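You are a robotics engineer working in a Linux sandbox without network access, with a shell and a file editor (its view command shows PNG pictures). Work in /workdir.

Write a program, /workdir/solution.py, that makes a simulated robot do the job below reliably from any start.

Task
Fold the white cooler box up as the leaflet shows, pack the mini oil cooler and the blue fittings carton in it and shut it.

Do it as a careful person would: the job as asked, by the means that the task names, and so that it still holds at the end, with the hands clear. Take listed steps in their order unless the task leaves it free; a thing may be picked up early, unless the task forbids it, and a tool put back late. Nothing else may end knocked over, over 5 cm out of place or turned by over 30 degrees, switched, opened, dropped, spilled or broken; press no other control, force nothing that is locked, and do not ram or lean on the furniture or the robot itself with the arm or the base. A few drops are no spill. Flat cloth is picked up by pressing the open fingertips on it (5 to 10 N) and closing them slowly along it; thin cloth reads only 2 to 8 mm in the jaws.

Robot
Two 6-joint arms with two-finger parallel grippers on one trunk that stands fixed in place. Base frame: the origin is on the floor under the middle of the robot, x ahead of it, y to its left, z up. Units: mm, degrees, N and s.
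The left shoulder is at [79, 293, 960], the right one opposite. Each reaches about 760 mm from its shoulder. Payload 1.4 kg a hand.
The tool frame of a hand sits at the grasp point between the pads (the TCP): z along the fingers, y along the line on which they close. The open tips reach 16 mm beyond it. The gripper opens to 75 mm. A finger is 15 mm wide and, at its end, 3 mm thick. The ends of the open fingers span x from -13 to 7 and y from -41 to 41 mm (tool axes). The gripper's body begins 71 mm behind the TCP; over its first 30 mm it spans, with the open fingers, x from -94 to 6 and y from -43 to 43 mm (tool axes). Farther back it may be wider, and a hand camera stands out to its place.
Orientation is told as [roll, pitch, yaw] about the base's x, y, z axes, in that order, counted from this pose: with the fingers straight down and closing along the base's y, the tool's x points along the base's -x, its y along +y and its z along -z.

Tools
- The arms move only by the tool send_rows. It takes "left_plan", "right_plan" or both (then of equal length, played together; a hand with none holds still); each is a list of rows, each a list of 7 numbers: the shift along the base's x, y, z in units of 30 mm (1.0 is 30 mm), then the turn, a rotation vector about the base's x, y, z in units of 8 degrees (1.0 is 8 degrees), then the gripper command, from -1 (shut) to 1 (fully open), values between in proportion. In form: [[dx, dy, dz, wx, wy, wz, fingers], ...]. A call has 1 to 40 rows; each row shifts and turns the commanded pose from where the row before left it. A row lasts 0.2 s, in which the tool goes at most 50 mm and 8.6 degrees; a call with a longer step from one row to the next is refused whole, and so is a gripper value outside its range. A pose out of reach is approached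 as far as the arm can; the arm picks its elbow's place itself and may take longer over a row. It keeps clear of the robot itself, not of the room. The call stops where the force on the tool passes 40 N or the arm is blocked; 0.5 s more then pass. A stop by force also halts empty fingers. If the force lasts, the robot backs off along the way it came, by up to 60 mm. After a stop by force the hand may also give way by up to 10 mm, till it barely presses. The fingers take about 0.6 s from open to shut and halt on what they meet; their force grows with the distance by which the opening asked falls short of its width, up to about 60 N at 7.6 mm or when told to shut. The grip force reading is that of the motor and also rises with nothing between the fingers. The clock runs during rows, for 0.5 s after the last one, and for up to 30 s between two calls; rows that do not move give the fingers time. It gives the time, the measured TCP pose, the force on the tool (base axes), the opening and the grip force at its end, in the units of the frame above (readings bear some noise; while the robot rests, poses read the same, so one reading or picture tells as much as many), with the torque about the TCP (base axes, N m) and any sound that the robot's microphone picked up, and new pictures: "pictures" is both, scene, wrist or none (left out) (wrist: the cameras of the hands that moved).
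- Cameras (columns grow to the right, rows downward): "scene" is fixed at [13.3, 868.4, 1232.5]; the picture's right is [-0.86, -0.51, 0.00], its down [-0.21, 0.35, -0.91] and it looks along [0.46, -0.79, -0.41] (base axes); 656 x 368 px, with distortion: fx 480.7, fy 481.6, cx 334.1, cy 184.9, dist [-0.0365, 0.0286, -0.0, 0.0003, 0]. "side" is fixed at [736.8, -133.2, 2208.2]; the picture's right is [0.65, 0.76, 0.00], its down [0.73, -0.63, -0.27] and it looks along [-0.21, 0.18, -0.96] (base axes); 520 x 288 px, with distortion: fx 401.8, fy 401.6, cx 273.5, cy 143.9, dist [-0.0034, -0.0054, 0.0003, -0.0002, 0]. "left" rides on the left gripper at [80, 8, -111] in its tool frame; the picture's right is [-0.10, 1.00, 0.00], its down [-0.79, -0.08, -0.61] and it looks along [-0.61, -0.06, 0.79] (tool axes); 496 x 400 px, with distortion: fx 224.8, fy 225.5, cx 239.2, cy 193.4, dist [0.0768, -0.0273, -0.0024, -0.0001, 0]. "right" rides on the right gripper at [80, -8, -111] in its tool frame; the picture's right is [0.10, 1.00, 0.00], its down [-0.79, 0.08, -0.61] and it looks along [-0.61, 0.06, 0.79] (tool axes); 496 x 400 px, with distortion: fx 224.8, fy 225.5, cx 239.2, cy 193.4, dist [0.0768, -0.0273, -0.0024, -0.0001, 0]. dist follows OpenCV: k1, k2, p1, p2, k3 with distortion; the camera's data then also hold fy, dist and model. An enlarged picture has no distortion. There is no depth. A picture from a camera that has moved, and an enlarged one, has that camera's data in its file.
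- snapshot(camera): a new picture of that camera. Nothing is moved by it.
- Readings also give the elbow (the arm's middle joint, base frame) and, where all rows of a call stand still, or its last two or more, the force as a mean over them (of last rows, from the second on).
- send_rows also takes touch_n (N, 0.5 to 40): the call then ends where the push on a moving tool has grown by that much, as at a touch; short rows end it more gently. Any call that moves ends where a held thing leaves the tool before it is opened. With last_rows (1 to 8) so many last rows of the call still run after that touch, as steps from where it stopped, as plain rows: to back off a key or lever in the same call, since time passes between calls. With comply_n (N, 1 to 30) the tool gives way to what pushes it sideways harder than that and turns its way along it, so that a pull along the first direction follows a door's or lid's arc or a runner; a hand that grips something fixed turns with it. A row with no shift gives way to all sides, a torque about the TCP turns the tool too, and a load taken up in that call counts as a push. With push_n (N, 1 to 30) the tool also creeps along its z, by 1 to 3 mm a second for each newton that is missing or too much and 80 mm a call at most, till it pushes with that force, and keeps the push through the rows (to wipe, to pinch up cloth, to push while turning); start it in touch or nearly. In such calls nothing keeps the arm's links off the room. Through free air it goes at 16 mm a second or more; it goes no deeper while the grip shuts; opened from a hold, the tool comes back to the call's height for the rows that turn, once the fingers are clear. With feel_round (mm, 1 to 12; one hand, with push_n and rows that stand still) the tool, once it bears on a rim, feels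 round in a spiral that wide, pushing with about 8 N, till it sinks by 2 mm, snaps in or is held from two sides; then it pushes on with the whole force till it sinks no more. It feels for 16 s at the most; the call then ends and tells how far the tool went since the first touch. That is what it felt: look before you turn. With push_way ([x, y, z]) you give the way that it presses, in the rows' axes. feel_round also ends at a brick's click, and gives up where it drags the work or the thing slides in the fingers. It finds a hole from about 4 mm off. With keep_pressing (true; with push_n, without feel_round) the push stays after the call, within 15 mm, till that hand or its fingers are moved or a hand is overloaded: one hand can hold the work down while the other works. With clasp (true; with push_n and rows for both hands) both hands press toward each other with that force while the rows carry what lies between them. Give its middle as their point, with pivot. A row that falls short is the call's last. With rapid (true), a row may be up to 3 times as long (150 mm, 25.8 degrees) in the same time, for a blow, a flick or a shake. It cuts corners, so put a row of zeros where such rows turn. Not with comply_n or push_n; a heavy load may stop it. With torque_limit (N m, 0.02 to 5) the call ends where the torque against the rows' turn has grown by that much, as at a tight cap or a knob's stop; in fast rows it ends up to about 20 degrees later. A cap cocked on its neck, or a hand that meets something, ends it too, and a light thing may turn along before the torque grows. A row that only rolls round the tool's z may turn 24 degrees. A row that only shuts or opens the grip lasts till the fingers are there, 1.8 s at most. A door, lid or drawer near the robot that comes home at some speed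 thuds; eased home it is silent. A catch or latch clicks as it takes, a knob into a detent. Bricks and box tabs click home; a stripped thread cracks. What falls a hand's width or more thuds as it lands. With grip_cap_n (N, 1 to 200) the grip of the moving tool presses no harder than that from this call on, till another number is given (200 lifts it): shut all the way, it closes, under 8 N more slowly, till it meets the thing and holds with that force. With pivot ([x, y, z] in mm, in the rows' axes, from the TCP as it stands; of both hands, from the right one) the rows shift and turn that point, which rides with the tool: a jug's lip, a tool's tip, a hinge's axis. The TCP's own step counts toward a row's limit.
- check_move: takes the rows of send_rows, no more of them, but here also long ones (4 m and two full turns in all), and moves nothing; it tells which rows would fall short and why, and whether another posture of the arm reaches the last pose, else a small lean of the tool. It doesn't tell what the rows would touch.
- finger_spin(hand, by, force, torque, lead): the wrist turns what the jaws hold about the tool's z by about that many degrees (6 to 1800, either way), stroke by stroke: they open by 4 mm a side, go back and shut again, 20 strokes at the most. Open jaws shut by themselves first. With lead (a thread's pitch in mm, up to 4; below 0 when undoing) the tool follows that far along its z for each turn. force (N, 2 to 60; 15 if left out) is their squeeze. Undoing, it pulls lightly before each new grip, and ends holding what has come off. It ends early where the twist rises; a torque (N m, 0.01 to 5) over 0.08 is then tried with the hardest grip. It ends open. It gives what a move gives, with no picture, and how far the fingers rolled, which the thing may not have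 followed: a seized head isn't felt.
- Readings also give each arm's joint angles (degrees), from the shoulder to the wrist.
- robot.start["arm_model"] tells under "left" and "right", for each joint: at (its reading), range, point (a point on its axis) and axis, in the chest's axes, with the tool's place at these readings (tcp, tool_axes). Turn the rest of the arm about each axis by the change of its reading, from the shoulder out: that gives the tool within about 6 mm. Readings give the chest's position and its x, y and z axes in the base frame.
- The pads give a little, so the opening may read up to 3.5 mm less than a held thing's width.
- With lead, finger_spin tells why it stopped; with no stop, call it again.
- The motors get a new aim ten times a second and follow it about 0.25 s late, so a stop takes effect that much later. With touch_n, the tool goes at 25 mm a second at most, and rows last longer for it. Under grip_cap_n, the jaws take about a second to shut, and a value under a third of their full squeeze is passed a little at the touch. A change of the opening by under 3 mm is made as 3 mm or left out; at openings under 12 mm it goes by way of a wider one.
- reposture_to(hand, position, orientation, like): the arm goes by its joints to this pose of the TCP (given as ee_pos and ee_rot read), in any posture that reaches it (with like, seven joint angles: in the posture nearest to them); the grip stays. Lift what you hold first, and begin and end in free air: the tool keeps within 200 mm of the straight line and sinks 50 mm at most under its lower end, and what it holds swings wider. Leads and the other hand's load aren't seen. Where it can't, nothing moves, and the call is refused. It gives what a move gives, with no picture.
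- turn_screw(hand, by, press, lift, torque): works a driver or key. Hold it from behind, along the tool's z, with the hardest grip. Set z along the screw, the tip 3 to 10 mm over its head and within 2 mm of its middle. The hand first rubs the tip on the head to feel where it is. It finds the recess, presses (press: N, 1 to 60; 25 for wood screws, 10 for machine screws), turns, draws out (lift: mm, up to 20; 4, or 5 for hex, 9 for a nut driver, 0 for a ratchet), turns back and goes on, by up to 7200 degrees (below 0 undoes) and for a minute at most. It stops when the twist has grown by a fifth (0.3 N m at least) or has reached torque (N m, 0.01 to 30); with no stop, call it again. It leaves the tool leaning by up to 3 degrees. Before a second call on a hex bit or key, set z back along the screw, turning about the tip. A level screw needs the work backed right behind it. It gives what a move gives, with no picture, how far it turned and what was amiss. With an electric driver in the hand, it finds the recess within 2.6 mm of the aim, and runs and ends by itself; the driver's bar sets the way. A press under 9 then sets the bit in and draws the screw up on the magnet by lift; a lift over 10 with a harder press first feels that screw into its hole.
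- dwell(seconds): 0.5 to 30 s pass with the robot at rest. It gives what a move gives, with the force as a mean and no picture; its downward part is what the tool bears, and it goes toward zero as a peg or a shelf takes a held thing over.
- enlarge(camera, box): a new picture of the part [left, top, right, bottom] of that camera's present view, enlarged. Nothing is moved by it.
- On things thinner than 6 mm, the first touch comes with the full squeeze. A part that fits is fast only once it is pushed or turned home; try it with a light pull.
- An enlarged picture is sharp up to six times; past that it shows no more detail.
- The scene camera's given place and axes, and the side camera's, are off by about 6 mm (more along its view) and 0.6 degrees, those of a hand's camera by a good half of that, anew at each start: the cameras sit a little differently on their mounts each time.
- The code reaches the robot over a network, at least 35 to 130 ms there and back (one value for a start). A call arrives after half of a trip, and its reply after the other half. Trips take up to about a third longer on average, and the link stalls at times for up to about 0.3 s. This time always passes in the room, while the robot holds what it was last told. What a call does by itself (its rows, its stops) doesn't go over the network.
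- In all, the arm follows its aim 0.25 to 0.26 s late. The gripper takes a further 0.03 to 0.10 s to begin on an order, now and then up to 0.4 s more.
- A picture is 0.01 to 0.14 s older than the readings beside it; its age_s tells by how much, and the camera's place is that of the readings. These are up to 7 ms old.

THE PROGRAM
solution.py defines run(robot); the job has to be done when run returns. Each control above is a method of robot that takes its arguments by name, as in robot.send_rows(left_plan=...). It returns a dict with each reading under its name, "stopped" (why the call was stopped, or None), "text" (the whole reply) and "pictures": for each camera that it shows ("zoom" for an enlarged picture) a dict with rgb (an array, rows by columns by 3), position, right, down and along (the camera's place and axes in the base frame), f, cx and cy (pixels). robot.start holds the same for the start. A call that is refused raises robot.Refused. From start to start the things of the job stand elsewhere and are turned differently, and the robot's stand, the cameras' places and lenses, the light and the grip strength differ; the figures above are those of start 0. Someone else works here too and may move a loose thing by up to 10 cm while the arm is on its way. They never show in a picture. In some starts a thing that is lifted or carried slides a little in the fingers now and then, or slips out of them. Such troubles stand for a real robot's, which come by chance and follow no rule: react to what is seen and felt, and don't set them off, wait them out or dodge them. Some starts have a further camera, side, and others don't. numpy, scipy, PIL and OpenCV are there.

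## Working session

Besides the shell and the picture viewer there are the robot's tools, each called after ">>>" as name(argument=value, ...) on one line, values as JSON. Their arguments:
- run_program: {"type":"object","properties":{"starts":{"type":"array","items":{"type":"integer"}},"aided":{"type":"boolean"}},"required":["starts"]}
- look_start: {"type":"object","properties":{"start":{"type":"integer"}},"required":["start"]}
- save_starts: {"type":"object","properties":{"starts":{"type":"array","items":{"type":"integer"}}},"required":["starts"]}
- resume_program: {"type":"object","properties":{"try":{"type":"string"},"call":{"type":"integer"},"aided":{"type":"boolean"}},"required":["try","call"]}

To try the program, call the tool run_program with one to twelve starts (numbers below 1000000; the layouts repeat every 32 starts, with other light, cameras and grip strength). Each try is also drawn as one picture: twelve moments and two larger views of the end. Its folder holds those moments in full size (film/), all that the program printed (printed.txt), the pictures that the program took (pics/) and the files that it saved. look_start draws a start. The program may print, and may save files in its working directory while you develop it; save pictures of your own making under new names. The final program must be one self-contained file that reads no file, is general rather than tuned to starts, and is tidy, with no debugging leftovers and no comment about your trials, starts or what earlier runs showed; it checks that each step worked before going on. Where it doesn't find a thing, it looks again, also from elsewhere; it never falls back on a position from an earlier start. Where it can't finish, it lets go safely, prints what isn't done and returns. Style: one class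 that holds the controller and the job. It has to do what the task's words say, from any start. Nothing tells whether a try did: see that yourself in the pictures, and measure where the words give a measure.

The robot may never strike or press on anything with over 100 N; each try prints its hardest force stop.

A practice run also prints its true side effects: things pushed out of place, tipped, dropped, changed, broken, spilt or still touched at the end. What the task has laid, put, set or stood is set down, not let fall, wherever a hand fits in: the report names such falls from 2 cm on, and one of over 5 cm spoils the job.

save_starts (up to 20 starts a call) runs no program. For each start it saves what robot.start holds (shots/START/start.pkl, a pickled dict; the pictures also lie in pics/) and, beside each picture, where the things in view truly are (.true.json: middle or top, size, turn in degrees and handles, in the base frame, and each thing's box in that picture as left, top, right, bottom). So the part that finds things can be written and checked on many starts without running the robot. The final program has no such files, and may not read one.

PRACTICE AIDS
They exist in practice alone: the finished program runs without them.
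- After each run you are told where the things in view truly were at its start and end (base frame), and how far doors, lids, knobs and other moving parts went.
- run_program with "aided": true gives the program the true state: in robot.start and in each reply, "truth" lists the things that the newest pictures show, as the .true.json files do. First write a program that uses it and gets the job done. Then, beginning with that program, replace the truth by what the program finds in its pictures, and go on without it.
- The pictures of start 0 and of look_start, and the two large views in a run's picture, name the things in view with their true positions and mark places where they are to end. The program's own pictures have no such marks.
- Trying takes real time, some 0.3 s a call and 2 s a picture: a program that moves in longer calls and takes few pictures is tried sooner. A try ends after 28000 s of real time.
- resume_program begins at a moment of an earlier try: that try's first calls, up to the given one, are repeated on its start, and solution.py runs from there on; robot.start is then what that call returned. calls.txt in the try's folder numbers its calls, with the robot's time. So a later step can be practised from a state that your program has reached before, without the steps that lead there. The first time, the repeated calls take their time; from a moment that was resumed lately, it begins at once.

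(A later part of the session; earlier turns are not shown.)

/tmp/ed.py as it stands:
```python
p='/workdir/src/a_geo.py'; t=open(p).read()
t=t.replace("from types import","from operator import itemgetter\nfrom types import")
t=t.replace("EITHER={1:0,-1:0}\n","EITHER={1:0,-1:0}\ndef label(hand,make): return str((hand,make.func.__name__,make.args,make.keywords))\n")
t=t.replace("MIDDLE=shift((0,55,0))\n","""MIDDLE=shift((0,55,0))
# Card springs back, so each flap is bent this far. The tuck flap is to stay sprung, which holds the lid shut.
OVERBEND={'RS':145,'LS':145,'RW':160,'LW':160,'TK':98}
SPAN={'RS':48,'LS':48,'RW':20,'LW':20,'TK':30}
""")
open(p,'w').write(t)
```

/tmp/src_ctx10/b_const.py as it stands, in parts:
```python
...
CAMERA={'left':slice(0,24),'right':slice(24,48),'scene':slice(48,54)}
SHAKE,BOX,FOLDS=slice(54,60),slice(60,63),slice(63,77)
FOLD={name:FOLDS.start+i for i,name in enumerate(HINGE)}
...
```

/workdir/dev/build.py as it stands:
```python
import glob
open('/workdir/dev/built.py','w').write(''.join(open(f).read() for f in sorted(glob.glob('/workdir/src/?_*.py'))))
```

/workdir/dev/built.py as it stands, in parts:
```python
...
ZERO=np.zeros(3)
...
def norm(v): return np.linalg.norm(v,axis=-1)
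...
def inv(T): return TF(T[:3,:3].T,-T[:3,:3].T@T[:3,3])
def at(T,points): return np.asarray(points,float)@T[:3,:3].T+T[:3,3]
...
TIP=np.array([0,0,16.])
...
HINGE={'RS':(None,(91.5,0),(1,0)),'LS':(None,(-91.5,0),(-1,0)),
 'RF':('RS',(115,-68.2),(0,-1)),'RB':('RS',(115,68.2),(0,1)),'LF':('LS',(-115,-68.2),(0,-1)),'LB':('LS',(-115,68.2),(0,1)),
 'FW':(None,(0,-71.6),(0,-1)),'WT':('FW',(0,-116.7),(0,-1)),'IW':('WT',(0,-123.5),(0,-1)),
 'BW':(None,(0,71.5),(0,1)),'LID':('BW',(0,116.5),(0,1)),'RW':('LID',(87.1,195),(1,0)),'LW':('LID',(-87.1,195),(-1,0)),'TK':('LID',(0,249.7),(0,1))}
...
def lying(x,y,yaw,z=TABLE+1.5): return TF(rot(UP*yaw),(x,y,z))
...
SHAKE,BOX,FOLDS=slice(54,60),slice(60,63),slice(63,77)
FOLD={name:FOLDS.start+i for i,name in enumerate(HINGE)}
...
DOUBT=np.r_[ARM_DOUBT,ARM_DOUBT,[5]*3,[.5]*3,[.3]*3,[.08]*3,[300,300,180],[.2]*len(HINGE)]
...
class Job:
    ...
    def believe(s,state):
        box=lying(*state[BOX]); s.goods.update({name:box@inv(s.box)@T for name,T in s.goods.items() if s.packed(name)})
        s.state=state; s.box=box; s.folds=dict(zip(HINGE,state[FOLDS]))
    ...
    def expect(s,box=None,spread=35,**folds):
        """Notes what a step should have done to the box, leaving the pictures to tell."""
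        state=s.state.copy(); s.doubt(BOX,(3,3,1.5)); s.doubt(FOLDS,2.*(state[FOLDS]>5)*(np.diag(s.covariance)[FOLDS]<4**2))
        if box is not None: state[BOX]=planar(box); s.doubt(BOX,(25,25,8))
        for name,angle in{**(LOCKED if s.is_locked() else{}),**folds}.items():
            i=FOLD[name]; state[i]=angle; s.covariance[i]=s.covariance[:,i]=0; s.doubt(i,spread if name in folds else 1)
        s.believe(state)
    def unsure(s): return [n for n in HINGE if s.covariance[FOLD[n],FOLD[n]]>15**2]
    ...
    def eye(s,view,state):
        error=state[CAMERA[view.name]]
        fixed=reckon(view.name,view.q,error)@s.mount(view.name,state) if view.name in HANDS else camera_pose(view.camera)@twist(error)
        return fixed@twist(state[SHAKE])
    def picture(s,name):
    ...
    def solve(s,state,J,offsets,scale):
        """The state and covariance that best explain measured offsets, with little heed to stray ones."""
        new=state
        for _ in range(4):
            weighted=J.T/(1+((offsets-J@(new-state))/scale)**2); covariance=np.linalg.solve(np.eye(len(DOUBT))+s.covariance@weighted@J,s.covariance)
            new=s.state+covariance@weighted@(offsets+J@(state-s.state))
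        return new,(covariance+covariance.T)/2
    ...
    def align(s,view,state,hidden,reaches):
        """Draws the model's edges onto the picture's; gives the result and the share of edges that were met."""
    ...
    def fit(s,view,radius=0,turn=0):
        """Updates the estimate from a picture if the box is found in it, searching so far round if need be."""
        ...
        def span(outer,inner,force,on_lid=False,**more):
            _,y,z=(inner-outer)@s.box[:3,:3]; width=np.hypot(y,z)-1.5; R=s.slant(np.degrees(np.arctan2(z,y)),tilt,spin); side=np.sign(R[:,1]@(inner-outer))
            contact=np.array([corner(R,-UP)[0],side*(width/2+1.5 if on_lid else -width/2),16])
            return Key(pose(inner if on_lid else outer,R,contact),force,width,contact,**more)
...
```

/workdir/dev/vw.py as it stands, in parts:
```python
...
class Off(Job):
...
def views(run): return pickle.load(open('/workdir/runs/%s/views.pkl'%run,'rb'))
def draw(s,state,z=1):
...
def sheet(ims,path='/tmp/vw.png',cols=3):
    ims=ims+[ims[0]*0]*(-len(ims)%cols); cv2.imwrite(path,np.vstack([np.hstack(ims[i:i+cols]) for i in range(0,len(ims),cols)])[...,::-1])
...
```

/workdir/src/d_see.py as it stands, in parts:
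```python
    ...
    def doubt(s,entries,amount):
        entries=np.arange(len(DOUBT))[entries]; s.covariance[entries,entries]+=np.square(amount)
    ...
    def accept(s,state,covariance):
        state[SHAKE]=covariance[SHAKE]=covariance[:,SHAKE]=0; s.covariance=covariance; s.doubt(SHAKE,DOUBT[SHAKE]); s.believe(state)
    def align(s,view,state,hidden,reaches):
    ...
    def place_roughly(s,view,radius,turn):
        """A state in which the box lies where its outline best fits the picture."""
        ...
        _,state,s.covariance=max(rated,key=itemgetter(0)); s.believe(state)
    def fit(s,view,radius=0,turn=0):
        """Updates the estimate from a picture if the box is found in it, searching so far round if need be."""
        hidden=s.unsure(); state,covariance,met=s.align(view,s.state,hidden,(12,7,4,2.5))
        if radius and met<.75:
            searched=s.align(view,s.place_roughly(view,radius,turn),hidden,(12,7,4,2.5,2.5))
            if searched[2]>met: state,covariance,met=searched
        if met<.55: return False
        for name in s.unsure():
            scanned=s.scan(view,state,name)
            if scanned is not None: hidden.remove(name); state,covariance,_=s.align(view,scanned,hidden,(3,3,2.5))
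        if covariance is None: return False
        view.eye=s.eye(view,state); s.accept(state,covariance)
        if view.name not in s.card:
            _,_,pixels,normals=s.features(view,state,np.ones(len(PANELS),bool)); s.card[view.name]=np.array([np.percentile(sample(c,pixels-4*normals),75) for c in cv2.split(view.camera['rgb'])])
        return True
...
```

```bash
cd /workdir && cat dev/st.sh dev/tr.sh dev/vw.py dev/v2.py dev/ed.py; dev/st.sh 072_start1 200 | head -50
```

```text
#!/bin/bash
sed -E 's/ [lr](9[0-9]|8[0-9])\b//g; s/ e-?[0-9],-?[0-9],-?[0-9]\b//g; s/stopped in row [0-9]+ //g' /workdir/runs/$1/steps.txt | cut -c1-${2:-210}
#!/bin/bash
# tr.sh RUN a b [hand to drop]
awk -v a=$2 -v b=$3 '$1>=a&&$1<=b' /workdir/runs/$1/trace.txt | sed -E "s/ ${4:-x} want [^F]*F[^ ]* w[0-9.]*//" | cut -c1-170
"""offline: recorded views.  vw.py RUN n n n -> /tmp/vw.png (features at belief with true folds)"""
import sys,pickle; sys.path.insert(0,'/workdir/dev'); import build
from built import *
np.set_printoptions(precision=1,suppress=True,linewidth=200)
class Off(Job):
    def __init__(s,rec):
        s.rec=rec; s.last=rec['last']; s.mounts=rec['mounts']; s.card=dict(rec['card']); s.goods={}; s.covariance=rec['cov'].copy(); s.believe(rec['state'].copy()); s.goods=dict(rec['goods']); s.view=s.picture(rec['name'])
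    def call(s,name,**k): return {'pictures':{s.rec['name']:s.rec['camera']}}
    def true_state(s):
        st=s.rec['after'].copy()
        for n,a in s.rec['tf'].items(): st[FOLD[n]]=a
        return st
def views(run): return pickle.load(open('/workdir/runs/%s/views.pkl'%run,'rb'))
def draw(s,state,z=1):
    v=s.view; im=v.camera['rgb'].copy(); im[~v.seen]=im[~v.seen]*.7; im=cv2.resize(im,None,fx=z,fy=z); fr=s.frames(v,state)
    for i,n in enumerate(PANELS):
        P=at(fr[i],rim(SHAPE[n],4)); P=P[P[:,2]>30]
        for p in project(v.camera,P):
            x,y=((p+.5)*z).astype(int)
            if 0<=x<im.shape[1] and 0<=y<im.shape[0]: im[y,x]=(0,120,255)
    _,_,px,n=s.features(v,state,np.ones(15,bool))
    if len(px):
        o,c=find_edges(v.white,px,n,2.5)
        for p,g in zip(px,(c>.3)&(abs(o)<1.5)): cv2.circle(im,tuple(((p+.5)*z).astype(int).tolist()),1,(0,255,0) if g else(255,0,0),-1)
    cv2.putText(im,'%d %s n%d'%(s.rec['n'],v.name,len(px)),(4,14),0,.5,(255,255,0)); return im
def sheet(ims,path='/tmp/vw.png',cols=3):
    ims=ims+[ims[0]*0]*(-len(ims)%cols); cv2.imwrite(path,np.vstack([np.hstack(ims[i:i+cols]) for i in range(0,len(ims),cols)])[...,::-1])
if __name__=='__main__':
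    V={r['n']:r for r in views(sys.argv[1])}; ims=[]
    for n in map(int,sys.argv[2:]): s=Off(V[n]); ims.append(draw(s,s.true_state()))
    sheet(ims)
"""offline single-step regression on recorded views"""
from vw import *
import time
def test(runs,lo=0,show=False):
    for run in runs:
        out=[]; t=time.time(); E=[]
        for r in views(run):
            if r['n']<lo or r['tb'] is None: continue
            s=Off(r); un=s.unsure(); ok=s.fit(s.view,*r['search']); n=len(s.features(s.view,s.state,np.ones(15,bool))[0]); met=s.align(s.view,s.state,s.unsure(),(2.5,))[2]
            e={k:s.folds[k]-a for k,a in r['tf'].items() if k not in s.unsure()}; e0={k:r['after'][FOLD[k]]-a for k,a in r['tf'].items() if k in e}
            if ok and r['ok']: E.append((np.abs(list(e.values())).mean(),np.abs(list(e0.values())).mean(),norm(s.state[BOX][:2]-r['tb'][:2]),norm(r['after'][BOX][:2]-r['tb'][:2]),met))
            bad=' '.join('%s%+.0f(%+.0f)'%(k,e[k],e0[k]) for k in e if abs(e[k])>5 and abs(e[k]-e0[k])>2)
            if ok!=r['ok'] or bad or(ok and un and s.unsure()): out.append('%d%s %d>%d n%d m%.0f %s %s'%(r['n'],r['name'][0],r['ok'],ok,n,met*100,bad,s.unsure() or''))
        print(run,len(E),np.round(np.mean(E,0),2).tolist(),'%.0fs'%(time.time()-t)); print('  '+' | '.join(out)[:1500],flush=True)
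if __name__=='__main__': test(sys.argv[1:])
def sub(p,*pairs):
    p='/workdir/'+p; t=open(p).read()
    for a,b in pairs:
        assert t.count(a)==1,(p,a,t.count(a)); t=t.replace(a,b)
    open(p,'w').write(t)
def span(p,start,end,new):
    p='/workdir/'+p; t=open(p).read(); assert t.count(start)==1,(start,t.count(start)); a=t.index(start); b=t.index(end,a+1) if end else len(t); open(p,'w').write(t[:a]+new+t[b:])
 ffl1 ffr1 mini@700,-159,753,-178,0 blue@406,-182,753,-140,0 edges 300,-320 B459,56,17 e8,-14,-2 [16 t15]
 >375,40,-52 >428,0,-46 >428,0,-46 shiftblu:R(0,-1,0,24) blue@406,-182,753,-140,0 blue@398,-250,753,-179,0 B459,56,17 e8,-13,-2 [34 t46]
 slid to 446,14,-15 B441,30,-13 e10,-12,-1 [43 t60]
 slid to 428,0,-46 l57 r3 B427,12,-47 e-7,-20,-1 [52 t72]
 nipLS:R(0,0,-1,50) r2! TROUBLE(something is not where it was) r1! l28 r45 B427,12,-46 e1,-20,-2 [58 t81]
 nipLS:R(48,0,-1,50) r75 B429,11,-46 LS25+0 [73 t103]
 turnLS:R(0,22,-1,15) B428,16,-46 LS83+1 [89 t131]
 >375,40,-52 carry:L(LS,20,0,1) l34 l70 B367,51,-50 e11,-6,-1 [101 t149]
 nipRS:L(0,0,-1,50) l70 l0! STOP110((left hand): the arm was blocked) TROUBLE((left hand): the arm w) B363,56,-51 e13,-13,-2 [113 t166]
 nipRS:R(48,0,1,50) STOP124((right hand): the held thing lef) TROUBLE((right hand): the held) B363,57,-51 e10,-15,-2 RS19+2 [127 t187]
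 turnRS:R(0,-12,1,15) r71 r59 B374,55,-52 e11,-12,-2 RB-3+3 RF-3+3 RS84-1 [143 t217]
 >355,45,2 carry:L(LS,20,15,1) l49 l40 B342,54,4 e17,-11,-2 [157 t237]
 earRF:R(0,1,0,152) r54 r53 B342,54,4 e11,-12,-2 RF86+0 [175 t271]
 earLF:R(0,-1,28,152) r59 B341,54,4 e11,-13,-2 LF88-0 [192 t308]
 earLB:L(0,-1,28,152) l37 l49 B341,54,4 e12,-12,-2 LB88-1 [213 t350]
 earRB:L(0,1,0,152) l30 l25 B338,55,7 e14,-16,-3 RB82-0 [230 t384]
 nipWT:L(26,-7,1,42) l16 l30 STOP241((left hand): the arm was blocked) TROUBLE((left hand): the arm w) B338,53,7 e16,-18,-3 WT10+1 [244 t403]
 nipWT:L(26,0,1,42) l59 l26 B340,52,7 e16,-22,-3 IW4-4 WT16+3 [259 t426]
 hoistWT:R(0,0,1,15,75) r65 r77 r78 B341,51,7 e13,-21,-4 IW6-6 FW39+2 [277 t456]
 roll:R(20,0,-1) l76 r76 r64 DECIDE(50,38,40) r79 B342,50,7 e14,-19,-3 IW31+8 WT57-20 FW52+0 RESCUE [309 t502]
 roll:R(0,0,-1) l68 r72 r71 DECIDE(50,38,40) B343,49,8 e14,-18,-3 IW70-34 WT45-10 RESCUE [340 t552]
 roll:R(-20,25,-1) l59 r79 r33 DECIDE(50,38,40) B344,49,8 e14,-18,-3 IW74-37 WT22+14 RESCUE [374 t604]
 roll:R(0,25,-1) l71 r52! DECIDE(50,38,55) B346,48,9 e14,-18,-3 IW74-14 WT23+13 RESCUE [404 t648]
 roll:R(-20,0,-1) l67 r73 r53! STOP427((left hand): the force on the too) TROUBLE((left hand): the force ) DECIDE(50,38,40) B346,41,9 e13,-19,-3 IW74-31 WT23+20 FW44-1 RESCUE [435 t698]
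 roll:R(20,12,-1) l66 r69 DECIDE(50,38,70) B347,40,9 e14,-18,-3 IW74-9 WT22+9 FW52-0 RESCUE [470 t755]
 roll:R(0,12,-1) l67 r60 DECIDE(50,38,55) B349,40,10 e14,-18,-3 IW74-13 WT22+14 RESCUE [501 t804]
 roll:R(-20,12,-1) l67 r78 r31! DECIDE(50,38,55) B350,39,10 e14,-18,-3 IW74-13 WT22+13 RESCUE [529 t845]
 roll:R(-20,-12,-1) l65 r69 r50! DECIDE(50,38,55) B352,38,11 e14,-18,-3 IW74-13 WT22+13 RESCUE [561 t896]
 UNFINISHED Unfinished('lock the front wall')
```

```bash
cd /workdir && for n in 0 3 4; do echo == $n; dev/st.sh 072_start$n 190; done
```

```text
== 0
 ffl1 ffr0 ffr1 r0! mini@511,-96,753,-24,0 blue@360,-95,753,-100,0 edges 195,-225 B494,169,-20 [18 t16]
 >385,220,-105+via >375,215,-80 >375,215,-80 slid to 427,183,-51 B452,187,-47 [27 t38]
 slid to 375,215,-80 B394,209,-75 [36 t52]
 nipLS:L(0,0,-1,50) l76 B394,209,-75 LS19+0 [52 t76]
 >360,135,-85 slid to 360,135,-85 B369,143,-85 [61 t93]
 turnLS:L(48,22,-1,15) B369,146,-85 LS83-1 [74 t119]
 >385,220,-105 carry:L(LS,20,0,-1) B386,223,-103 [85 t133]
 nipRS:L(0,0,1,50) B386,224,-103 RS25+0 [96 t151]
 turnRS:L(0,-22,1,15) B391,220,-103 RS84+0 [111 t178]
 >355,45,2 shiftmin:R(12,-1,0,24) mini@511,-96,753,-24,0 STOP123((right hand): the held thing left) TROUBLE((right hand): the held ) STOP124((right hand): the force on the to) mini@509,-98,7
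 shiftmin:R(0,-1,0,24) r0 mini@509,-98,753,-24,0 r59 mini@489,-171,753,1,0 B391,220,-103 [147 t225]
 shiftblu:R(0,-1,0,24) blue@360,-95,753,-100,0 r0! blue@328,-175,753,-179,0 B391,220,-103 [165 t251]
 carry:R(RS,20,30,-1) B354,48,4 [180 t270]
 earRF:R(-12,1,0,152) r77 B355,48,4 RF87+0 [198 t303]
 earLF:R(-12,-1,28,152) B353,47,3 LF88+0 [217 t341]
 earLB:L(0,-1,28,152) l73 B354,48,4 LB88-0 [235 t378]
 earRB:L(0,1,0,152) l55 l38 B354,49,4 RB85-0 [256 t415]
 nipWT:L(26,-7,1,42) l73 B351,50,5 [267 t434]
 nipWT:L(26,0,1,42) B353,58,5 WT8+1 RF82+5 [280 t454]
 nipWT:R(26,-7,1,42) B345,62,9 WT12+6 IW7-7 RESCUE [292 t474]
 hoistWT:R(0,0,1,15,75) l77 r73 B346,60,9 FW39+1 IW8-7 RF87-1 [311 t507]
 roll:R(20,0,-1) l70 r60 HEARD(click, click) DECIDE(90,80,99) B347,60,10 LS89-2 FW90+0 WT77+2 IW102-3 RS89+1 [340 t552]
 shiftmin:R(12,-1,0,24) r0! mini@489,-171,753,1,0 r0! mini@344,85,756,9,0 B347,60,10 [356 t578]
 shiftblu:R(0,-1,0,24) blue@328,-175,753,-179,0 r26 r79 blue@326,28,756,-170,0 B347,60,10 LF90-6 [376 t601]
 >528,70,54 carry:L(RS,20,-15,1) l59 l69 B524,76,55 [387 t617]
 nipRW:L(0,0,-1,50) B525,76,55 RW26+0 [401 t637]
 turnRW:L(0,12,-1,28) B530,78,54 e-0,-10,-2 RW95+0 [416 t664]
 nipLW:L(0,0,1,50) l69 B531,78,54 e-1,-10,-2 LW27+0 [431 t685]
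 turnLW:L(-20,0,1,15) l70 l67 B531,78,54 LW94-0 [446 t712]
 nipTK:L(0,0,-1,34) l69 l75 B531,78,54 e-1,-11,-2 TK18+0 [461 t735]
 turnTK:L(30,0,-1,15) l59 l58 l50! B531,76,53 TK53+0 [479 t758]
 >410,50,10 carry:R(LS,20,0,-1) r71 r56 r71 B410,57,12 [492 t777]
 liftRW:L(0,0,-1,0.15) l66 l62 l78 B410,57,12 BW25+1 [510 t806]
 push:L(0,-15,-90,32) l79 tuck:R(0,12,-1) stop:L(0,0,-1) DECIDE(88,93,86) B409,60,12 BW87+1 RS90+6 LID95+0 RB90-4 TK84+2 [555 t874]
 DONE
== 3
 ffl1 ffr1 mini@471,-151,753,165,0 blue@305,-159,753,-102,0 edges 245,-300 B465,88,-75 [16 t14]
 >375,110,-48 >360,135,-85 >360,135,-85 slid to 360,135,-85 r0! B375,126,-84 [25 t35]
 nipLS:L(0,0,-1,50) STOP34((left hand): the force on the to) TROUBLE((left hand): the force) B376,121,-84 LS20+0 [37 t51]
 turnLS:L(0,12,-1,15) B374,127,-85 LS84-2 [53 t80]
 >375,110,-48 carry:L(LS,20,0,-1) B379,110,-49 [67 t95]
 nipRS:L(0,0,1,50) l76 B378,112,-49 RS12+0 [82 t116]
 nipRS:L(0,0,-1,50) l67 l56 STOP89((left hand): the arm was blocked) TROUBLE((left hand): the arm w) B379,111,-49 RS29+0 [92 t134]
 turnRS:R(0,-22,1,15) B380,116,-50 RS83-1 [107 t163]
 >355,45,2 shiftmin:R(0,-1,0,24) r0! mini@471,-151,753,165,0 r0! r0! mini@476,-226,753,178,0 r42 B380,116,-50 [129 t189]
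 shiftblu:R(0,-1,0,24) blue@305,-159,753,-102,0 r0! blue@296,-217,753,-92,0 B380,116,-50 [148 t214]
 carry:L(LS,20,15,1) B359,41,1 [162 t233]
 earRF:R(-12,1,0,152) r68 B360,41,1 RF87+0 [182 t269]
 earLF:R(-12,-1,28,152) r75 B358,40,1 LF87+0 [201 t308]
 earLB:L(0,-1,28,152) r78 B358,42,1 LB88+0 [220 t346]
 earRB:L(0,1,0,152) l54 l19 B359,44,2 RB86+0 [238 t380]
 nipWT:L(26,0,1,42) l69 B359,49,2 WT8-1 RF82+5 [252 t401]
 nipWT:L(26,-7,1,42) B359,51,2 IW5-5 WT11+4 [263 t418]
 nipWT:L(26,0,1,34) B360,51,2 IW7-7 WT13+5 RESCUE [274 t435]
 hoistWT:R(0,-12,1,15,75) B360,51,2 IW10-6 FW36+1 [294 t468]
 roll:R(20,0,-1) TROUBLE(the wall is not in the fingers) DECIDE(50,38,70) l73 B358,79,2 IW11+58 WT40-3 FW52+0 RESCUE [321 t500]
 roll:R(20,12,-1) l70 r74 HEARD(click, click) DECIDE(90,80,99) B359,80,3 IW100-1 WT79+0 FW90+0 LS89-1 RS89+1 [353 t550]
 shiftmin:R(12,-1,0,24) r0! mini@476,-226,753,178,0 r0! mini@362,103,756,-176,0 B359,80,3 [369 t574]
 shiftblu:R(0,1,180,24) r0! blue@296,-217,753,-92,0 r0! r69 blue@341,50,756,3,0 B359,80,3 [387 t597]
 >528,70,54 carry:L(RS,-25,-30,1) l70 l64 B524,60,52 [399 t614]
 nipRW:L(0,0,-1,50) l58 B525,59,52 RW26+0 [413 t634]
 turnRW:L(0,12,-1,28) B528,58,51 RW95-0 [427 t659]
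 nipLW:L(0,0,1,50) l68 B528,58,51 LW27+0 [440 t679]
 turnLW:L(0,0,1,28) B525,55,52 LW96-0 [453 t702]
 nipTK:L(0,0,1,42) l65 B527,54,52 TK22+1 [466 t722]
 turnTK:L(30,-12,-1,15) l69 B528,53,52 TK53-2 [480 t745]
 >410,50,10 carry:R(LS,20,0,-1) r73 r59 r67 B411,47,9 [495 t765]
 liftTK:L(0,15,-1,0.72) r74 l74 B411,47,9 BW27+1 TK47+4 [512 t793]
 push:L(0,0,-90,32) r79 l75 tuck:R(0,12,-1) stop:L(0,0,-1) DECIDE(88,93,86) B413,49,10 RS90+6 BW87+1 RB90-3 LID95+0 TK84+2 [557 t856]
 DONE
== 4
 ffl1 ffr1 r0! r71 mini@477,-191,753,104,0 blue@317,-184,753,137,0 edges 160,-305 B341,77,-64 [16 t16]
 >375,110,-48 >360,135,-85 >375,110,-48 slid to 375,110,-48 B387,111,-47 [25 t36]
 nipRS:L(0,0,1,50) B387,112,-47 RS14-2 [40 t60]
 nipRS:L(0,0,-1,50) l37 l73 B385,115,-48 RS34+0 [53 t85]
 turnRS:R(0,-22,1,15) B387,121,-48 RS83-1 [67 t114]
 >360,135,-85 carry:R(RS,20,15,-1) r51 B362,131,-84 [82 t130]
 nipLS:L(0,0,-1,50) l77 B363,130,-85 LS26+0 [97 t152]
 turnLS:L(0,12,-1,15) B364,138,-84 LS83-2 [110 t177]
 >355,45,2 shiftmin:R(0,1,180,24) r0! mini@477,-191,753,104,0 r0! mini@499,-218,753,1,0 B364,138,-84 [128 t204]
 shiftblu:R(0,-1,0,24) r0! blue@317,-184,753,137,0 r0! r49 blue@304,-221,753,-180,0 B364,138,-84 [147 t227]
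 carry:R(RS,20,30,-1) B360,47,3 [158 t243]
 earRF:R(-12,1,0,152) r64 r68 B361,47,3 RF88+0 [179 t278]
 earLF:R(0,-1,28,152) B359,47,3 LF88+0 [198 t316]
 earLB:L(0,-1,28,152) r59 B358,47,3 LB87+0 [217 t354]
 earRB:L(0,1,0,152) l59 l71 B359,49,3 RB88+0 [235 t388]
 nipWT:L(26,0,1,42) l76 B359,55,3 WT7+0 RF83+4 [248 t409]
 nipWT:L(26,-7,1,42) l77 l78 B358,60,3 WT10+6 IW8-8 RESCUE [260 t428]
 hoistWT:R(0,0,1,15,75) B358,60,3 FW39+2 RF87-0 [276 t456]
 roll:R(20,0,-1) TROUBLE(the wall is not in the fingers) DECIDE(50,38,70) l71 B355,91,3 FW52+0 WT38-3 IW11+57 RESCUE [300 t487]
 roll:R(-20,25,-1) l71 r67 HEARD(click, click) DECIDE(90,80,99) B355,91,3 LS89-1 FW90-0 WT79+0 IW100-1 RS89+1 [330 t534]
 shiftmin:R(12,-1,0,24) r0! mini@499,-218,753,1,0 r0! mini@354,114,756,4,0 B355,91,3 [348 t561]
 shiftblu:R(0,-1,0,24) r49 blue@304,-221,753,-180,0 r32! STOP358((right hand): the held thing left) TROUBLE((right hand): the held ) r68 blue!15 blue!120 blue!15 blue@365,-65,753,-178,0 B355
 shiftblu:R(0,-1,0,24) blue@365,-65,753,-178,0 r77 blue@334,61,756,-177,0 B355,91,3 [380 t600]
 >528,70,54 carry:L(RS,20,-15,1) l56 l53 l57 B528,62,54 [393 t617]
 nipRW:L(0,0,-1,50) l76 l52 l76 B528,62,54 RW26+1 [407 t638]
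 turnRW:L(0,12,-1,28) B529,61,54 RW93-0 [419 t661]
 nipLW:L(0,0,1,50) l78 B529,61,55 LW27+0 [432 t680]
 turnLW:L(-20,0,1,15) l78 B530,62,54 LW93-0 [446 t706]
 nipTK:L(0,0,1,34) l76 B530,62,54 TK16+1 [461 t728]
 turnTK:L(0,-22,-1,28) l50 B533,61,55 TK48+1 [475 t751]
 >410,50,10 carry:L(LS,20,-15,1) l78 l52 l76 B413,49,11 [489 t769]
 liftTK:L(35,15,-1,0.72) r60 l79 B414,49,11 BW26+1 TK43+5 [507 t798]
 push:L(0,0,-90,32) l78 tuck:R(0,12,-1) stop:L(0,0,-1) DECIDE(88,93,86) B414,51,11 BW88+0 RS90+6 LID95+1 TK84+2 [555 t864]
 DONE
```

```bash
cd /workdir && cat > /tmp/a.py <<'E'
import sys; sys.path.insert(0,'/workdir/dev')
from vw import *
V=views('072_start1'); ims=[]
for r in V:
    if 36<=r['n']<=75:
        print(r['n'],r['name'],r['ok'],r['search'],'prior',r['state'][BOX],np.sqrt(np.diag(r['cov'])[BOX]),'after',r['after'][BOX],'true',r['tb'],'cal',np.abs((r['after']-r['state'])[:48]/DOUBT[:48]).max().round(2))
        if r['n']<=58: s=Off(r); ims.append(draw(s,r['after']))
sheet(ims[-9:])
E
OMP_NUM_THREADS=1 python3 /tmp/a.py
```

```text
37 left True (120, 40) prior [467.9  43.3  15.1] [2.4 3.7 0.4] after [468.1  43.2  15. ] true [459.3  56.3  16.5] cal 0.53
37 right True (120, 40) prior [468.1  43.2  15. ] [2.3 3.4 0.4] after [468.1  43.   15.2] true [459.3  56.3  16.5] cal 0.48
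43 left True (120, 40) prior [445.9  14.3 -15.5] [25.3 25.4  8.1] after [450.5  16.4 -14.4] true [440.9  30.1 -12.8] cal 0.13
43 right True (120, 40) prior [450.5  16.4 -14.4] [2.7 3.7 0.4] after [450.7  17.7 -14.2] true [440.9  30.1 -12.8] cal 0.31
46 left True (120, 40) prior [450.7  17.7 -14.2] [2.3 3.3 0.4] after [449.7  18.8 -14.1] true [440.9  30.1 -12.8] cal 0.31
46 right True (120, 40) prior [449.7  18.8 -14.1] [2.3 3.3 0.4] after [450.5  18.9 -14. ] true [440.9  30.1 -12.8] cal 0.16
52 left True (120, 40) prior [428.   0. -46.] [25.3 25.4  8.1] after [402.9   5.2 -51. ] true [427.   12.1 -46.6] cal 0.12
52 right True (120, 40) prior [402.9   5.2 -51. ] [2.4 3.3 0.4] after [419.6  -7.9 -47.5] true [427.   12.1 -46.6] cal 2.19
54 right False (120, 40) prior [419.6  -7.9 -47.5] [2.2 3.2 0.4] after [419.6  -7.9 -47.5] true [427.   12.  -46.5] cal 0.0
55 right False (120, 40) prior [419.6  -7.9 -47.5] [2.2 3.2 0.4] after [419.6  -7.9 -47.5] true [427.   12.  -46.5] cal 0.0
58 left True (120, 40) prior [419.6  -7.9 -47.5] [2.2 3.2 0.4] after [425.  -10.  -48.5] true [427.   12.  -46.5] cal 1.97
58 right True (120, 40) prior [425.  -10.  -48.5] [2.1 3.1 0.3] after [428.   -7.7 -48.7] true [427.   12.  -46.5] cal 1.14
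60 right True (120, 40) prior [428.   -7.7 -48.7] [2.1 3.1 0.3] after [431.1  -0.  -48.4] true [427.   12.  -46.5] cal 1.29
64 right True (0, 0) prior [431.1  -0.  -48.4] [2.1 3.  0.3] after [431.5   2.6 -48.2] true [427.   12.  -46.5] cal 0.42
73 right True (120, 40) prior [431.5   2.6 -48.2] [3.6 4.2 1.5] after [433.4   1.4 -47.8] true [428.6  10.6 -46. ] cal 0.03
75 right True (120, 40) prior [433.4   1.4 -47.8] [2.1 3.  0.3] after [433.4   1.9 -47.7] true [428.6  10.6 -46. ] cal 0.95
```

View /tmp/vw.png

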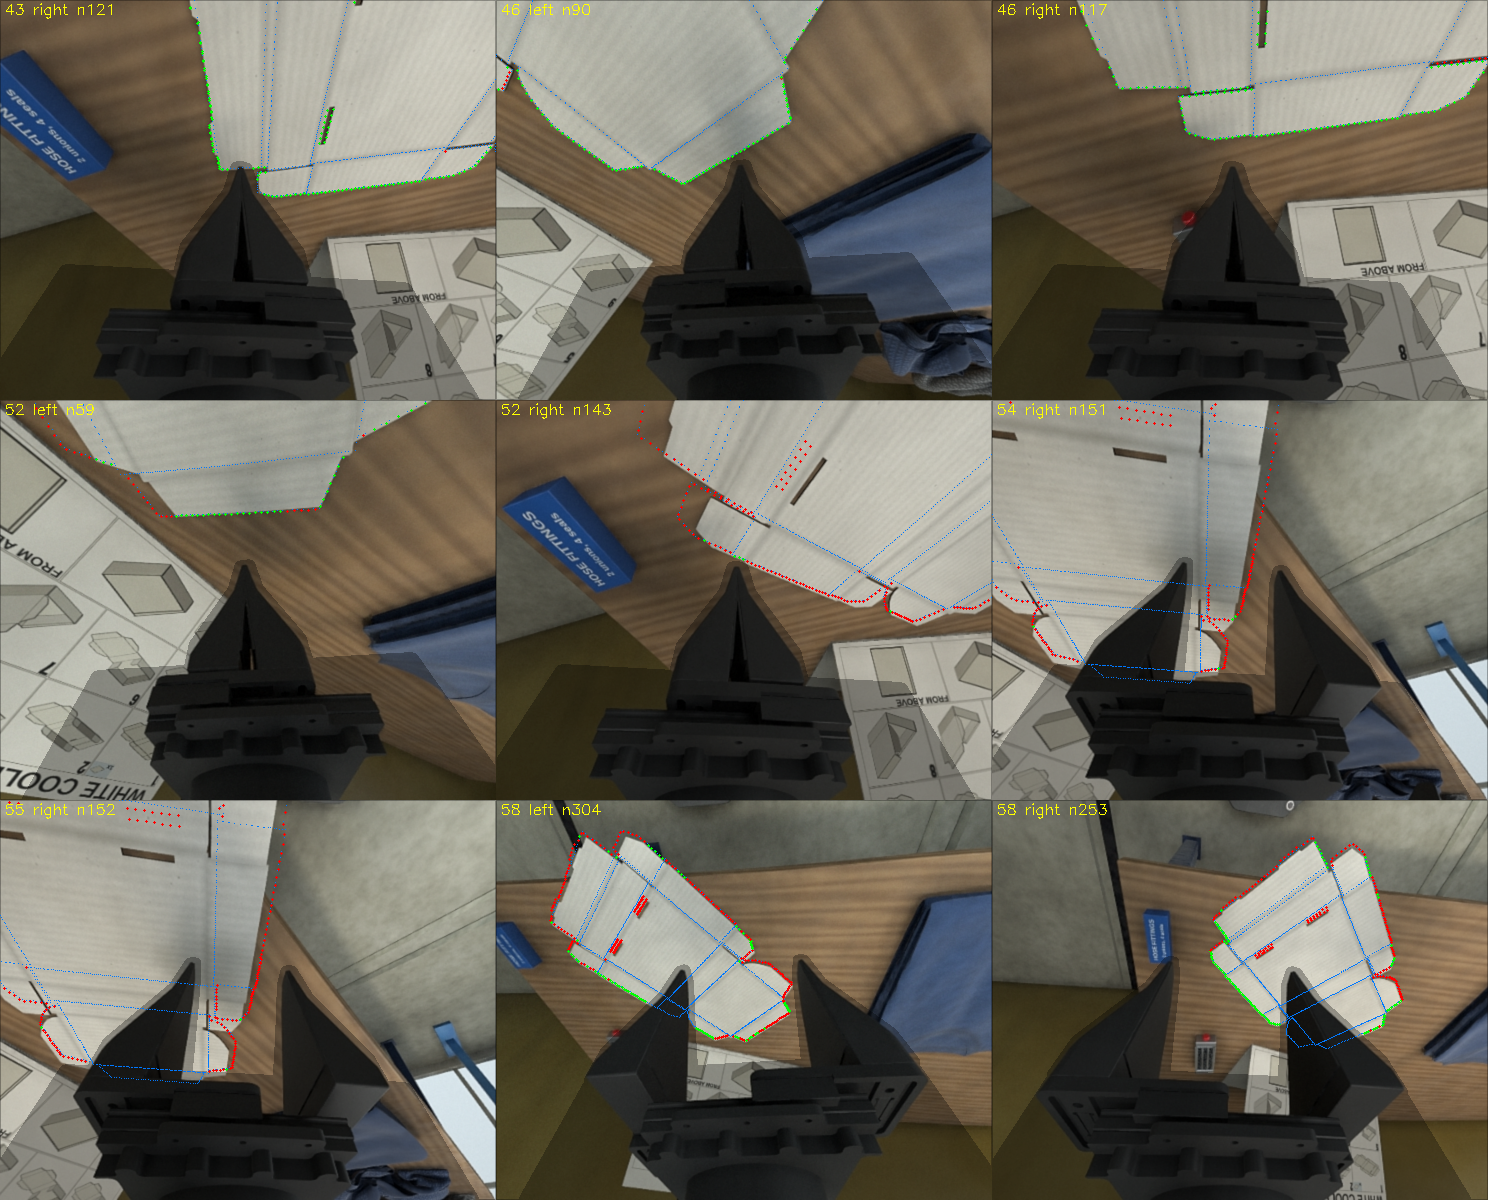

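```bash
cd /workdir && ls runs | tail -40 | tr '\n' ' ' && cat > dev/v3.py <<'E'
"""offline sequential replay of recorded views with the present filter"""
from vw import *
import time
def replay(run,hi=9999,cls=Off,verbose=False,corrupt=None):
    V=[r for r in views(run) if r['n']<=hi]; prev=None; R=[]; out=[]
    for r in V:
        s=cls(r); s.clicks=0; s.outcomes=[]
        if prev is not None:
            st,cov,after,n=prev; s.goods={}; s.covariance=cov; s.believe(st); d=np.diag(r['cov']); moved=norm(r['state'][BOX]-after[BOX])>1e-6
            folds={k:r['state'][FOLD[k]] for k in HINGE if abs(r['state'][FOLD[k]]-after[FOLD[k]])>1e-6}
            if moved and d[BOX][0]>400: s.expect(lying(*r['state'][BOX]))
            elif folds or d[BOX][2]>1.5**2: s.expect()
            st=s.state.copy()
            for k,a in folds.items(): i=FOLD[k]; st[i]=a; s.covariance[i]=s.covariance[:,i]=0; s.covariance[i,i]=d[i]
            s.believe(st); s.view=s.picture(r['name'])
            if r['n']<20 and norm((r['state']-after)[:48])>1e-6: s.covariance=r['cov'].copy(); s.believe(r['state'].copy()); s.view=s.picture(r['name'])
        before,P=s.state.copy(),s.covariance.copy(); E0=inv(s.eye(s.view,before))@s.box; s.got=None; s.note=''
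        acc=s.accept
        def accept(state,cov): s.got=state.copy(); acc(state,cov)
        s.accept=accept; ok=s.fit(s.view,*r['search']); prev=(s.state.copy(),s.covariance.copy(),r['after'],r['n'])
        if ok:
            dx=s.got-before; chi=dx@np.linalg.solve(P,dx); met=s.align(s.view,s.state,s.unsure(),(2.5,))[2]; E1=inv(s.eye(s.view,s.state))@s.box; tip=at(inv(E1)@inv(s.mounts[r['name']]),TIP)
            jump=norm(at(E1,tip)-at(E0,tip)); fe=np.mean([abs(s.folds[k]-a) for k,a in r['tf'].items() if k not in s.unsure()]) if r['tf'] else 0; e=s.state[BOX]-r['tb'] if r['tb'] is not None else ZERO
            R.append((r['n'],chi,met,jump,r['search']==(0,0),fe,norm(e[:2]),norm(s.got[SHAKE]/DOUBT[SHAKE])))
        if verbose: out.append('%d%s%s'%(r['n'],r['name'][0],s.note)+(' chi%.0f sh%.1f m%.0f j%.0f'%(chi,R[-1][-1],met*100,jump) if ok else' !'))
    R=np.array(R); near=R[:,4]>0
    print(run,'found %d/%d'%(len(R),len(V)),'chi med %.0f 90%% %.0f max %.0f'%tuple(np.percentile(R[:,1],(50,90,100))),'shake 90%% %.1f max %.1f'%tuple(np.percentile(R[:,7],(90,100))),'met %.3f'%R[:,2].mean(),'jump %.2f'%R[near,3].mean(),'folds %.2f'%R[:,5].mean(),'box %.1f'%R[:,6].mean(),flush=True)
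    if verbose: print(' | '.join(out))
if __name__=='__main__':
    for run in sys.argv[1:]: replay(run.split(':')[0],int((run+':9999').split(':')[1]),verbose=':' in run)
E
cd dev; export OMP_NUM_THREADS=1; (time python3 v3.py 072_start1:280 072_start0 ) 2>&1 | cut -c1-3000 & python3 v3.py 072_start3 072_start4:999 | cut -c1-4000; wait
```

```text
051_start10 052_start10 053_start10 054_start10 055_start10 056_start10 057_start10 058_start10 059_start10 060_start10 061_start10 062_start10 063_start10 064_start10 065_start0 065_start10 065_start13 065_start14 065_start19 065_start2 065_start5 065_start7 066_start1 066_start10 066_start2 066_start5 067_start1 067_start10 067_start2 067_start5 068_start10 069_start10 070_start10 071_start10 072_start0 072_start1 072_start3 072_start4 073_start4 074_start4 072_start1 found 76/77 chi med 8 90% 56 max 311 shake 90% 4.3 max 7.6 met 0.765 jump 1.00 folds 0.40 box 16.5
6l chi3 sh0.0 m99 j35 | 7r chi8 sh0.1 m99 j21 | 9l chi7 sh0.3 m98 j10 | 10r chi16 sh1.6 m91 j3 | 12l chi3 sh0.6 m100 j2 | 13r chi9 sh1.4 m99 j2 | 15l chi1 sh0.2 m100 j1 | 16r chi16 sh1.8 m99 j3 | 18r chi7 sh1.3 m99 j3 | 22r chi2 sh1.1 m99 j1 | 34r chi1 sh0.7 m98 j0 | 37l chi2 sh0.4 m100 j2 | 37r chi11 sh1.6 m89 j3 | 43l chi0 sh0.1 m100 j7 | 43r chi6 sh1.3 m99 j1 | 46l chi8 sh1.7 m94 j2 | 46r chi6 sh1.6 m93 j1 | 52l chi2 sh0.3 m56 j13 | 52r chi311 sh6.6 m3 j30 | 54r chi40 sh2.5 m46 j6 | 55r chi9 sh1.9 m53 j2 | 58l chi161 sh7.6 m45 j7 | 58r chi109 sh6.1 m60 j6 | 60r chi102 sh4.8 m76 j6 | 64r chi26 sh3.6 m66 j1 | 73r chi1 sh0.2 m99 j3 | 75r chi4 sh1.1 m100 j1 | 79r chi0 sh0.4 m98 j0 | 89r chi6 sh0.8 m96 j7 | 91l chi128 sh3.8 m33 j14 | 93l chi14 sh2.5 m71 j1 | 101l chi2 sh0.3 m89 j6 | 103l chi10 sh1.5 m67 j1 | 107l ! | 113l chi1 sh0.1 m93 j3 | 115r chi19 sh2.0 m88 j5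 | 119r chi10 sh2.2 m89 j1 | 127r chi1 sh0.4 m97 j2 | 129r chi6 sh1.3 m72 j1 | 133r chi55 sh4.4 m59 j1 | 143r chi16 sh1.0 m84 j10 | 145l chi26 sh2.9 m50 j2 | 149l chi15 sh2.8 m49 j0 | 157l chi1 sh0.5 m90 j4 | 160l chi40 sh2.9 m88 j6 | 160r chi14 sh2.3 m53 j2 | 167r chi7 sh2.1 m53 j0 | 175l chi4 sh1.6 m92 j1 | 175r chi3 sh1.1 m98 j1 | 178l chi5 sh1.9 m88 j0 | 178r chi4 sh1.3 m87 j0 | 182r chi2 sh0.9 m89 j0 | 192l chi1 sh0.3 m93 j1 | 192r chi25 sh3.5 m59 j1 | 195r chi4 sh0.9 m97 j1 | 195l chi20 sh3.5 m41 j1 | 203l chi10 sh2.6 m50 j0 | 213l chi8 sh1.9 m84 j2 | 213r chi18 sh2.2 m89 j2 | 216r chi10 sh2.4 m85 j1 | 216l chi44 sh4.1 m28 j2 | 222l chi30 sh4.2 m24 j1 | 230l chi12 sh2.2 m82 j6 | 230r chi8 sh1.4 m95 j1 | 232l chi70 sh5.6 m16 j3 | 236l chi62 sh5.6 m22 j2 | 244l chi1 sh0.4 m85 j1 | 246l chi36 sh3.8 m57 j2 | 250l chi58 sh5.3 m28 j2 | 259l chi3 sh1.5 m89 j2 | 262l chi19 sh1.9 m83 j2 | 262r chi15 sh2.5 m66 j1 | 269r chi4 sh1.2 m78 j0 | 277l chi3 sh0.9 m95 j3 | 277r chi7 sh1.6 m81 j1 | 280l chi10 sh2.0 m75 j0 | 280r chi2 sh0.9 m77 j0
072_start0 found 126/131 chi med 5 90% 14 max 36 shake 90% 2.3 max 4.5 met 0.864 jump 0.73 folds 0.54 box 7.2

real	1m48.075s
user	1m44.770s
sys	0m0.453s
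072_start3 found 120/129 chi med 4 90% 15 max 91 shake 90% 2.5 max 5.2 met 0.870 jump 0.66 folds 0.55 box 3.1
072_start4 found 119/127 chi med 5 90% 13 max 105 shake 90% 2.3 max 4.6 met 0.852 jump 0.58 folds 0.53 box 4.0
6l chi1 sh0.1 m99 j105 | 7r chi6 sh0.1 m100 j9 | 9l chi3 sh0.4 m98 j5 | 10r ! | 12l chi2 sh0.4 m100 j2 | 13r chi13 sh1.4 m100 j4 | 15l chi5 sh0.8 m87 j2 | 16r chi3 sh1.2 m72 j1 | 19l chi7 sh0.9 m100 j6 | 19r chi5 sh1.1 m98 j2 | 25l chi0 sh0.0 m100 j10 | 25r chi8 sh1.0 m100 j3 | 27l chi14 sh2.0 m86 j2 | 31l chi23 sh2.9 m85 j2 | 40l chi1 sh0.8 m96 j1 | 42l chi49 sh4.6 m39 j2 | 46l chi11 sh2.3 m74 j0 | 53l chi3 sh0.2 m97 j4 | 55r chi10 sh1.1 m99 j3 | 57r chi0 sh0.4 m98 j0 | 67r chi4 sh0.9 m91 j4 | 69r chi8 sh2.1 m96 j1 | 73r chi11 sh2.7 m50 j1 | 82r chi1 sh0.8 m99 j5 | 84l chi8 sh1.3 m99 j4 | 88l chi10 sh2.3 m79 j1 | 97l chi1 sh0.3 m99 j0 | 99l chi4 sh1.2 m100 j1 | 101l chi1 sh0.6 m94 j0 | 110l chi5 sh0.4 m98 j6 | 112r ! | 116r ! | 128r chi4 sh1.0 m100 j1 | 130r ! | 134r ! | 147r chi12 sh2.1 m47 j3 | 149r chi5 sh1.3 m100 j1 | 151r chi3 sh1.2 m97 j0 | 158r chi3 sh1.1 m91 j4 | 161l chi16 sh1.5 m98 j4 | 161r chi21 sh2.8 m65 j1 | 169r chi8 sh2.1 m67 j1 | 179l chi1 sh0.5 m100 j1 | 179r chi4 sh1.4 m100 j1 | 182l chi1 sh0.5 m100 j0 | 182r chi9 sh1.8 m88 j1 | 190r chi2 sh1.0 m91 j0 | 198l chi1 sh0.7 m100 j2 | 198r chi2 sh0.8 m96 j0 | 201r chi23 sh3.5 m60 j1 | 201l chi7 sh1.7 m83 j1 | 209l chi3 sh1.2 m91 j0 | 217l chi1 sh0.6 m91 j2 | 217r chi9 sh1.6 m97 j1 | 220r chi2 sh0.8 m96 j0 | 220l chi16 sh2.9 m56 j1 | 226l chi11 sh2.6 m70 j0 | 235l chi0 sh0.2 m97 j1 | 235r chi11 sh2.0 m92 j1 | 237l chi7 sh1.5 m87 j1 | 241l chi6 sh1.8 m78 j1 | 248l chi4 sh0.7 m91 j4 | 250l chi1 sh0.8 m99 j0 | 253l chi5 sh1.8 m78 j0 | 260l chi9 sh2.1 m79 j5 | 263l chi7 sh0.6 m91 j2 | 263r chi11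 sh1.4 m91 j2 | 268r chi4 sh1.4 m88 j1 | 276l chi2 sh0.6 m95 j1 | 276r chi13 sh2.0 m87 j1 | 279l chi8 sh2.1 m80 j1 | 279r chi10 sh2.1 m83 j0 | 283r chi3 sh1.2 m88 j0 | 300l chi105 sh2.3 m67 j30 | 300r chi6 sh1.1 m86 j1 | 303l chi2 sh0.5 m77 j3 | 303r chi6 sh1.5 m85 j1 | 310r chi1 sh0.5 m69 j1 | 330l chi1 sh0.3 m95 j3 | 330r chi6 sh1.1 m82 j1 | 332r ! | 336r ! | 348r chi2 sh0.8 m94 j0 | 350r chi4 sh1.7 m50 j0 | 353r ! | 359r chi9 sh2.0 m66 j1 | 362l chi10 sh2.7 m85 j1 | 362r chi2 sh1.0 m82 j0 | 364r chi2 sh1.1 m85 j0 | 368r chi2 sh1.4 m80 j0 | 380r chi1 sh0.9 m82 j0 | 382l chi5 sh1.9 m56 j0 | 386l chi5 sh2.0 m53 j0 | 393l chi2 sh0.6 m80 j7 | 395l chi5 sh1.3 m80 j1 | 398l chi9 sh2.1 m85 j1 | 407l chi1 sh0.6 m78 j1 | 409l chi4 sh1.4 m92 j0 | 411l chi3 sh1.1 m89 j0 | 419l chi2 sh0.6 m92 j3 | 421l chi8 sh1.3 m77 j1 | 425l chi4 sh1.5 m84 j1 | 432l chi2 sh0.6 m93 j0 | 434l chi10 sh2.6 m81 j0 | 438l chi7 sh2.1 m78 j0 | 446l chi3 sh0.2 m89 j2 | 448l chi21 sh2.7 m78 j2 | 452l chi7 sh2.0 m83 j1 | 461l chi2 sh1.1 m91 j1 | 463l chi13 sh1.7 m81 j1 | 465l chi10 sh2.3 m48 j1 | 475l chi3 sh0.2 m97 j5 | 477l chi6 sh1.1 m78 j1 | 481l chi12 sh2.3 m54 j0 | 489l chi2 sh0.1 m64 j1 | 492r chi12 sh2.0 m53 j1 | 492l chi2 sh0.8 m96 j0 | 498l chi1 sh0.9 m98 j0 | 507l chi1 sh0.3 m80 j1 | 507r chi1 sh0.4 m86 j0 | 510r chi4 sh1.1 m95 j0 | 510l chi13 sh1.3 m91 j0 | 517l chi8 sh1.9 m78 j0 | 523r chi1 sh0.4 m98 j2 | 531r chi1 sh0.3 m100 j2 | 555l chi7 sh0.3 m97 j5 | 555r chi7 sh1.5 m87 j1
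```

```bash
cd /workdir && python3 - <<'E'
import sys; sys.path.insert(0,'dev'); from ed import *
span('src/d_see.py','    def fit(s,view,radius=0,turn=0):','        for name in s.unsure():','''    def attempt(s,view,seed,handicap=0):
        """A fit from a seed as (merit, state, covariance, covariance before); the more it bends the estimate, the less its merit."""
        state,covariance,met=s.align(view,seed,s.unsure(),(12,7,4,2.5,2.5)); change=state-s.state
        return met-handicap-max(0,change@np.linalg.solve(s.covariance,change)-25)/200,state,covariance,s.covariance
    def fit(s,view,radius=0,turn=0):
        """Updates the estimate from a picture if the box is found in it, searching so far round if need be."""
        hidden=s.unsure(); attempts=[s.attempt(view,s.state)]
        if radius and attempts[0][0]<.75:
            s.covariance=s.covariance.copy(); s.doubt(BOX,(40,40,12)); seeds=np.tile(s.state,(5,1)); seeds[:,BOX]+=[(0,0,0),(18,0,0),(-18,0,0),(0,18,0),(0,-18,0)]
            for seed in(s.place_roughly(view,radius,turn),*seeds):
                if max(merit for merit,*_ in attempts)<.75: attempts.append(s.attempt(view,seed,.1))
        merit,state,covariance,s.covariance=max(attempts,key=itemgetter(0))
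        if merit<.55: s.covariance=attempts[0][3]; return False
''')
sub('src/d_see.py',("s.doubt(SHAKE,DOUBT[SHAKE]); s.believe(state)","s.doubt(SHAKE,DOUBT[SHAKE]); s.doubt(CAMERAS,DRIFT*DOUBT[CAMERAS]); s.believe(state)"))
sub('src/b_const.py',("SHAKE,BOX,FOLDS=slice(54,60),slice(60,63),slice(63,77)","CAMERAS,SHAKE,BOX,FOLDS=slice(0,54),slice(54,60),slice(60,63),slice(63,77)\nDRIFT=0.0"))
E
cd dev; python3 build.py; cat > /tmp/b.py <<'E'
import sys; sys.path.insert(0,'/workdir/dev')
import v3,built
built.DRIFT=float(sys.argv[1]); print('drift',built.DRIFT)
for run in sys.argv[2:]: v3.replay(run.split(':')[0],int((run+':9999').split(':')[1]),verbose=run.endswith(':'+'130'))
E
export OMP_NUM_THREADS=1; python3 /tmp/b.py 0 072_start1:130 072_start1:280 072_start4 > /tmp/o1 2>&1 & python3 /tmp/b.py 0.01 072_start1:280 072_start4 > /tmp/o2 2>&1; wait; cut -c1-1500 /tmp/o1 /tmp/o2
```

```text
Traceback (most recent call last):
  File "/tmp/b.py", line 2, in <module>
    import v3,built
  File "/workdir/dev/v3.py", line 2, in <module>
    from vw import *
  File "/workdir/dev/vw.py", line 4, in <module>
    np.set_printoptions(precision=1,suppress=True,linewidth=200)
    ^^
NameError: name 'np' is not defined
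drift 0.01
072_start1 found 74/77 chi med 5 90% 20 max 1624 shake 90% 2.2 max 3.9 met 0.879 jump 1.09 folds 0.35 box 14.5
072_start4 found 116/127 chi med 4 90% 10 max 110 shake 90% 1.8 max 3.9 met 0.875 jump 0.75 folds 0.51 box 2.6
```

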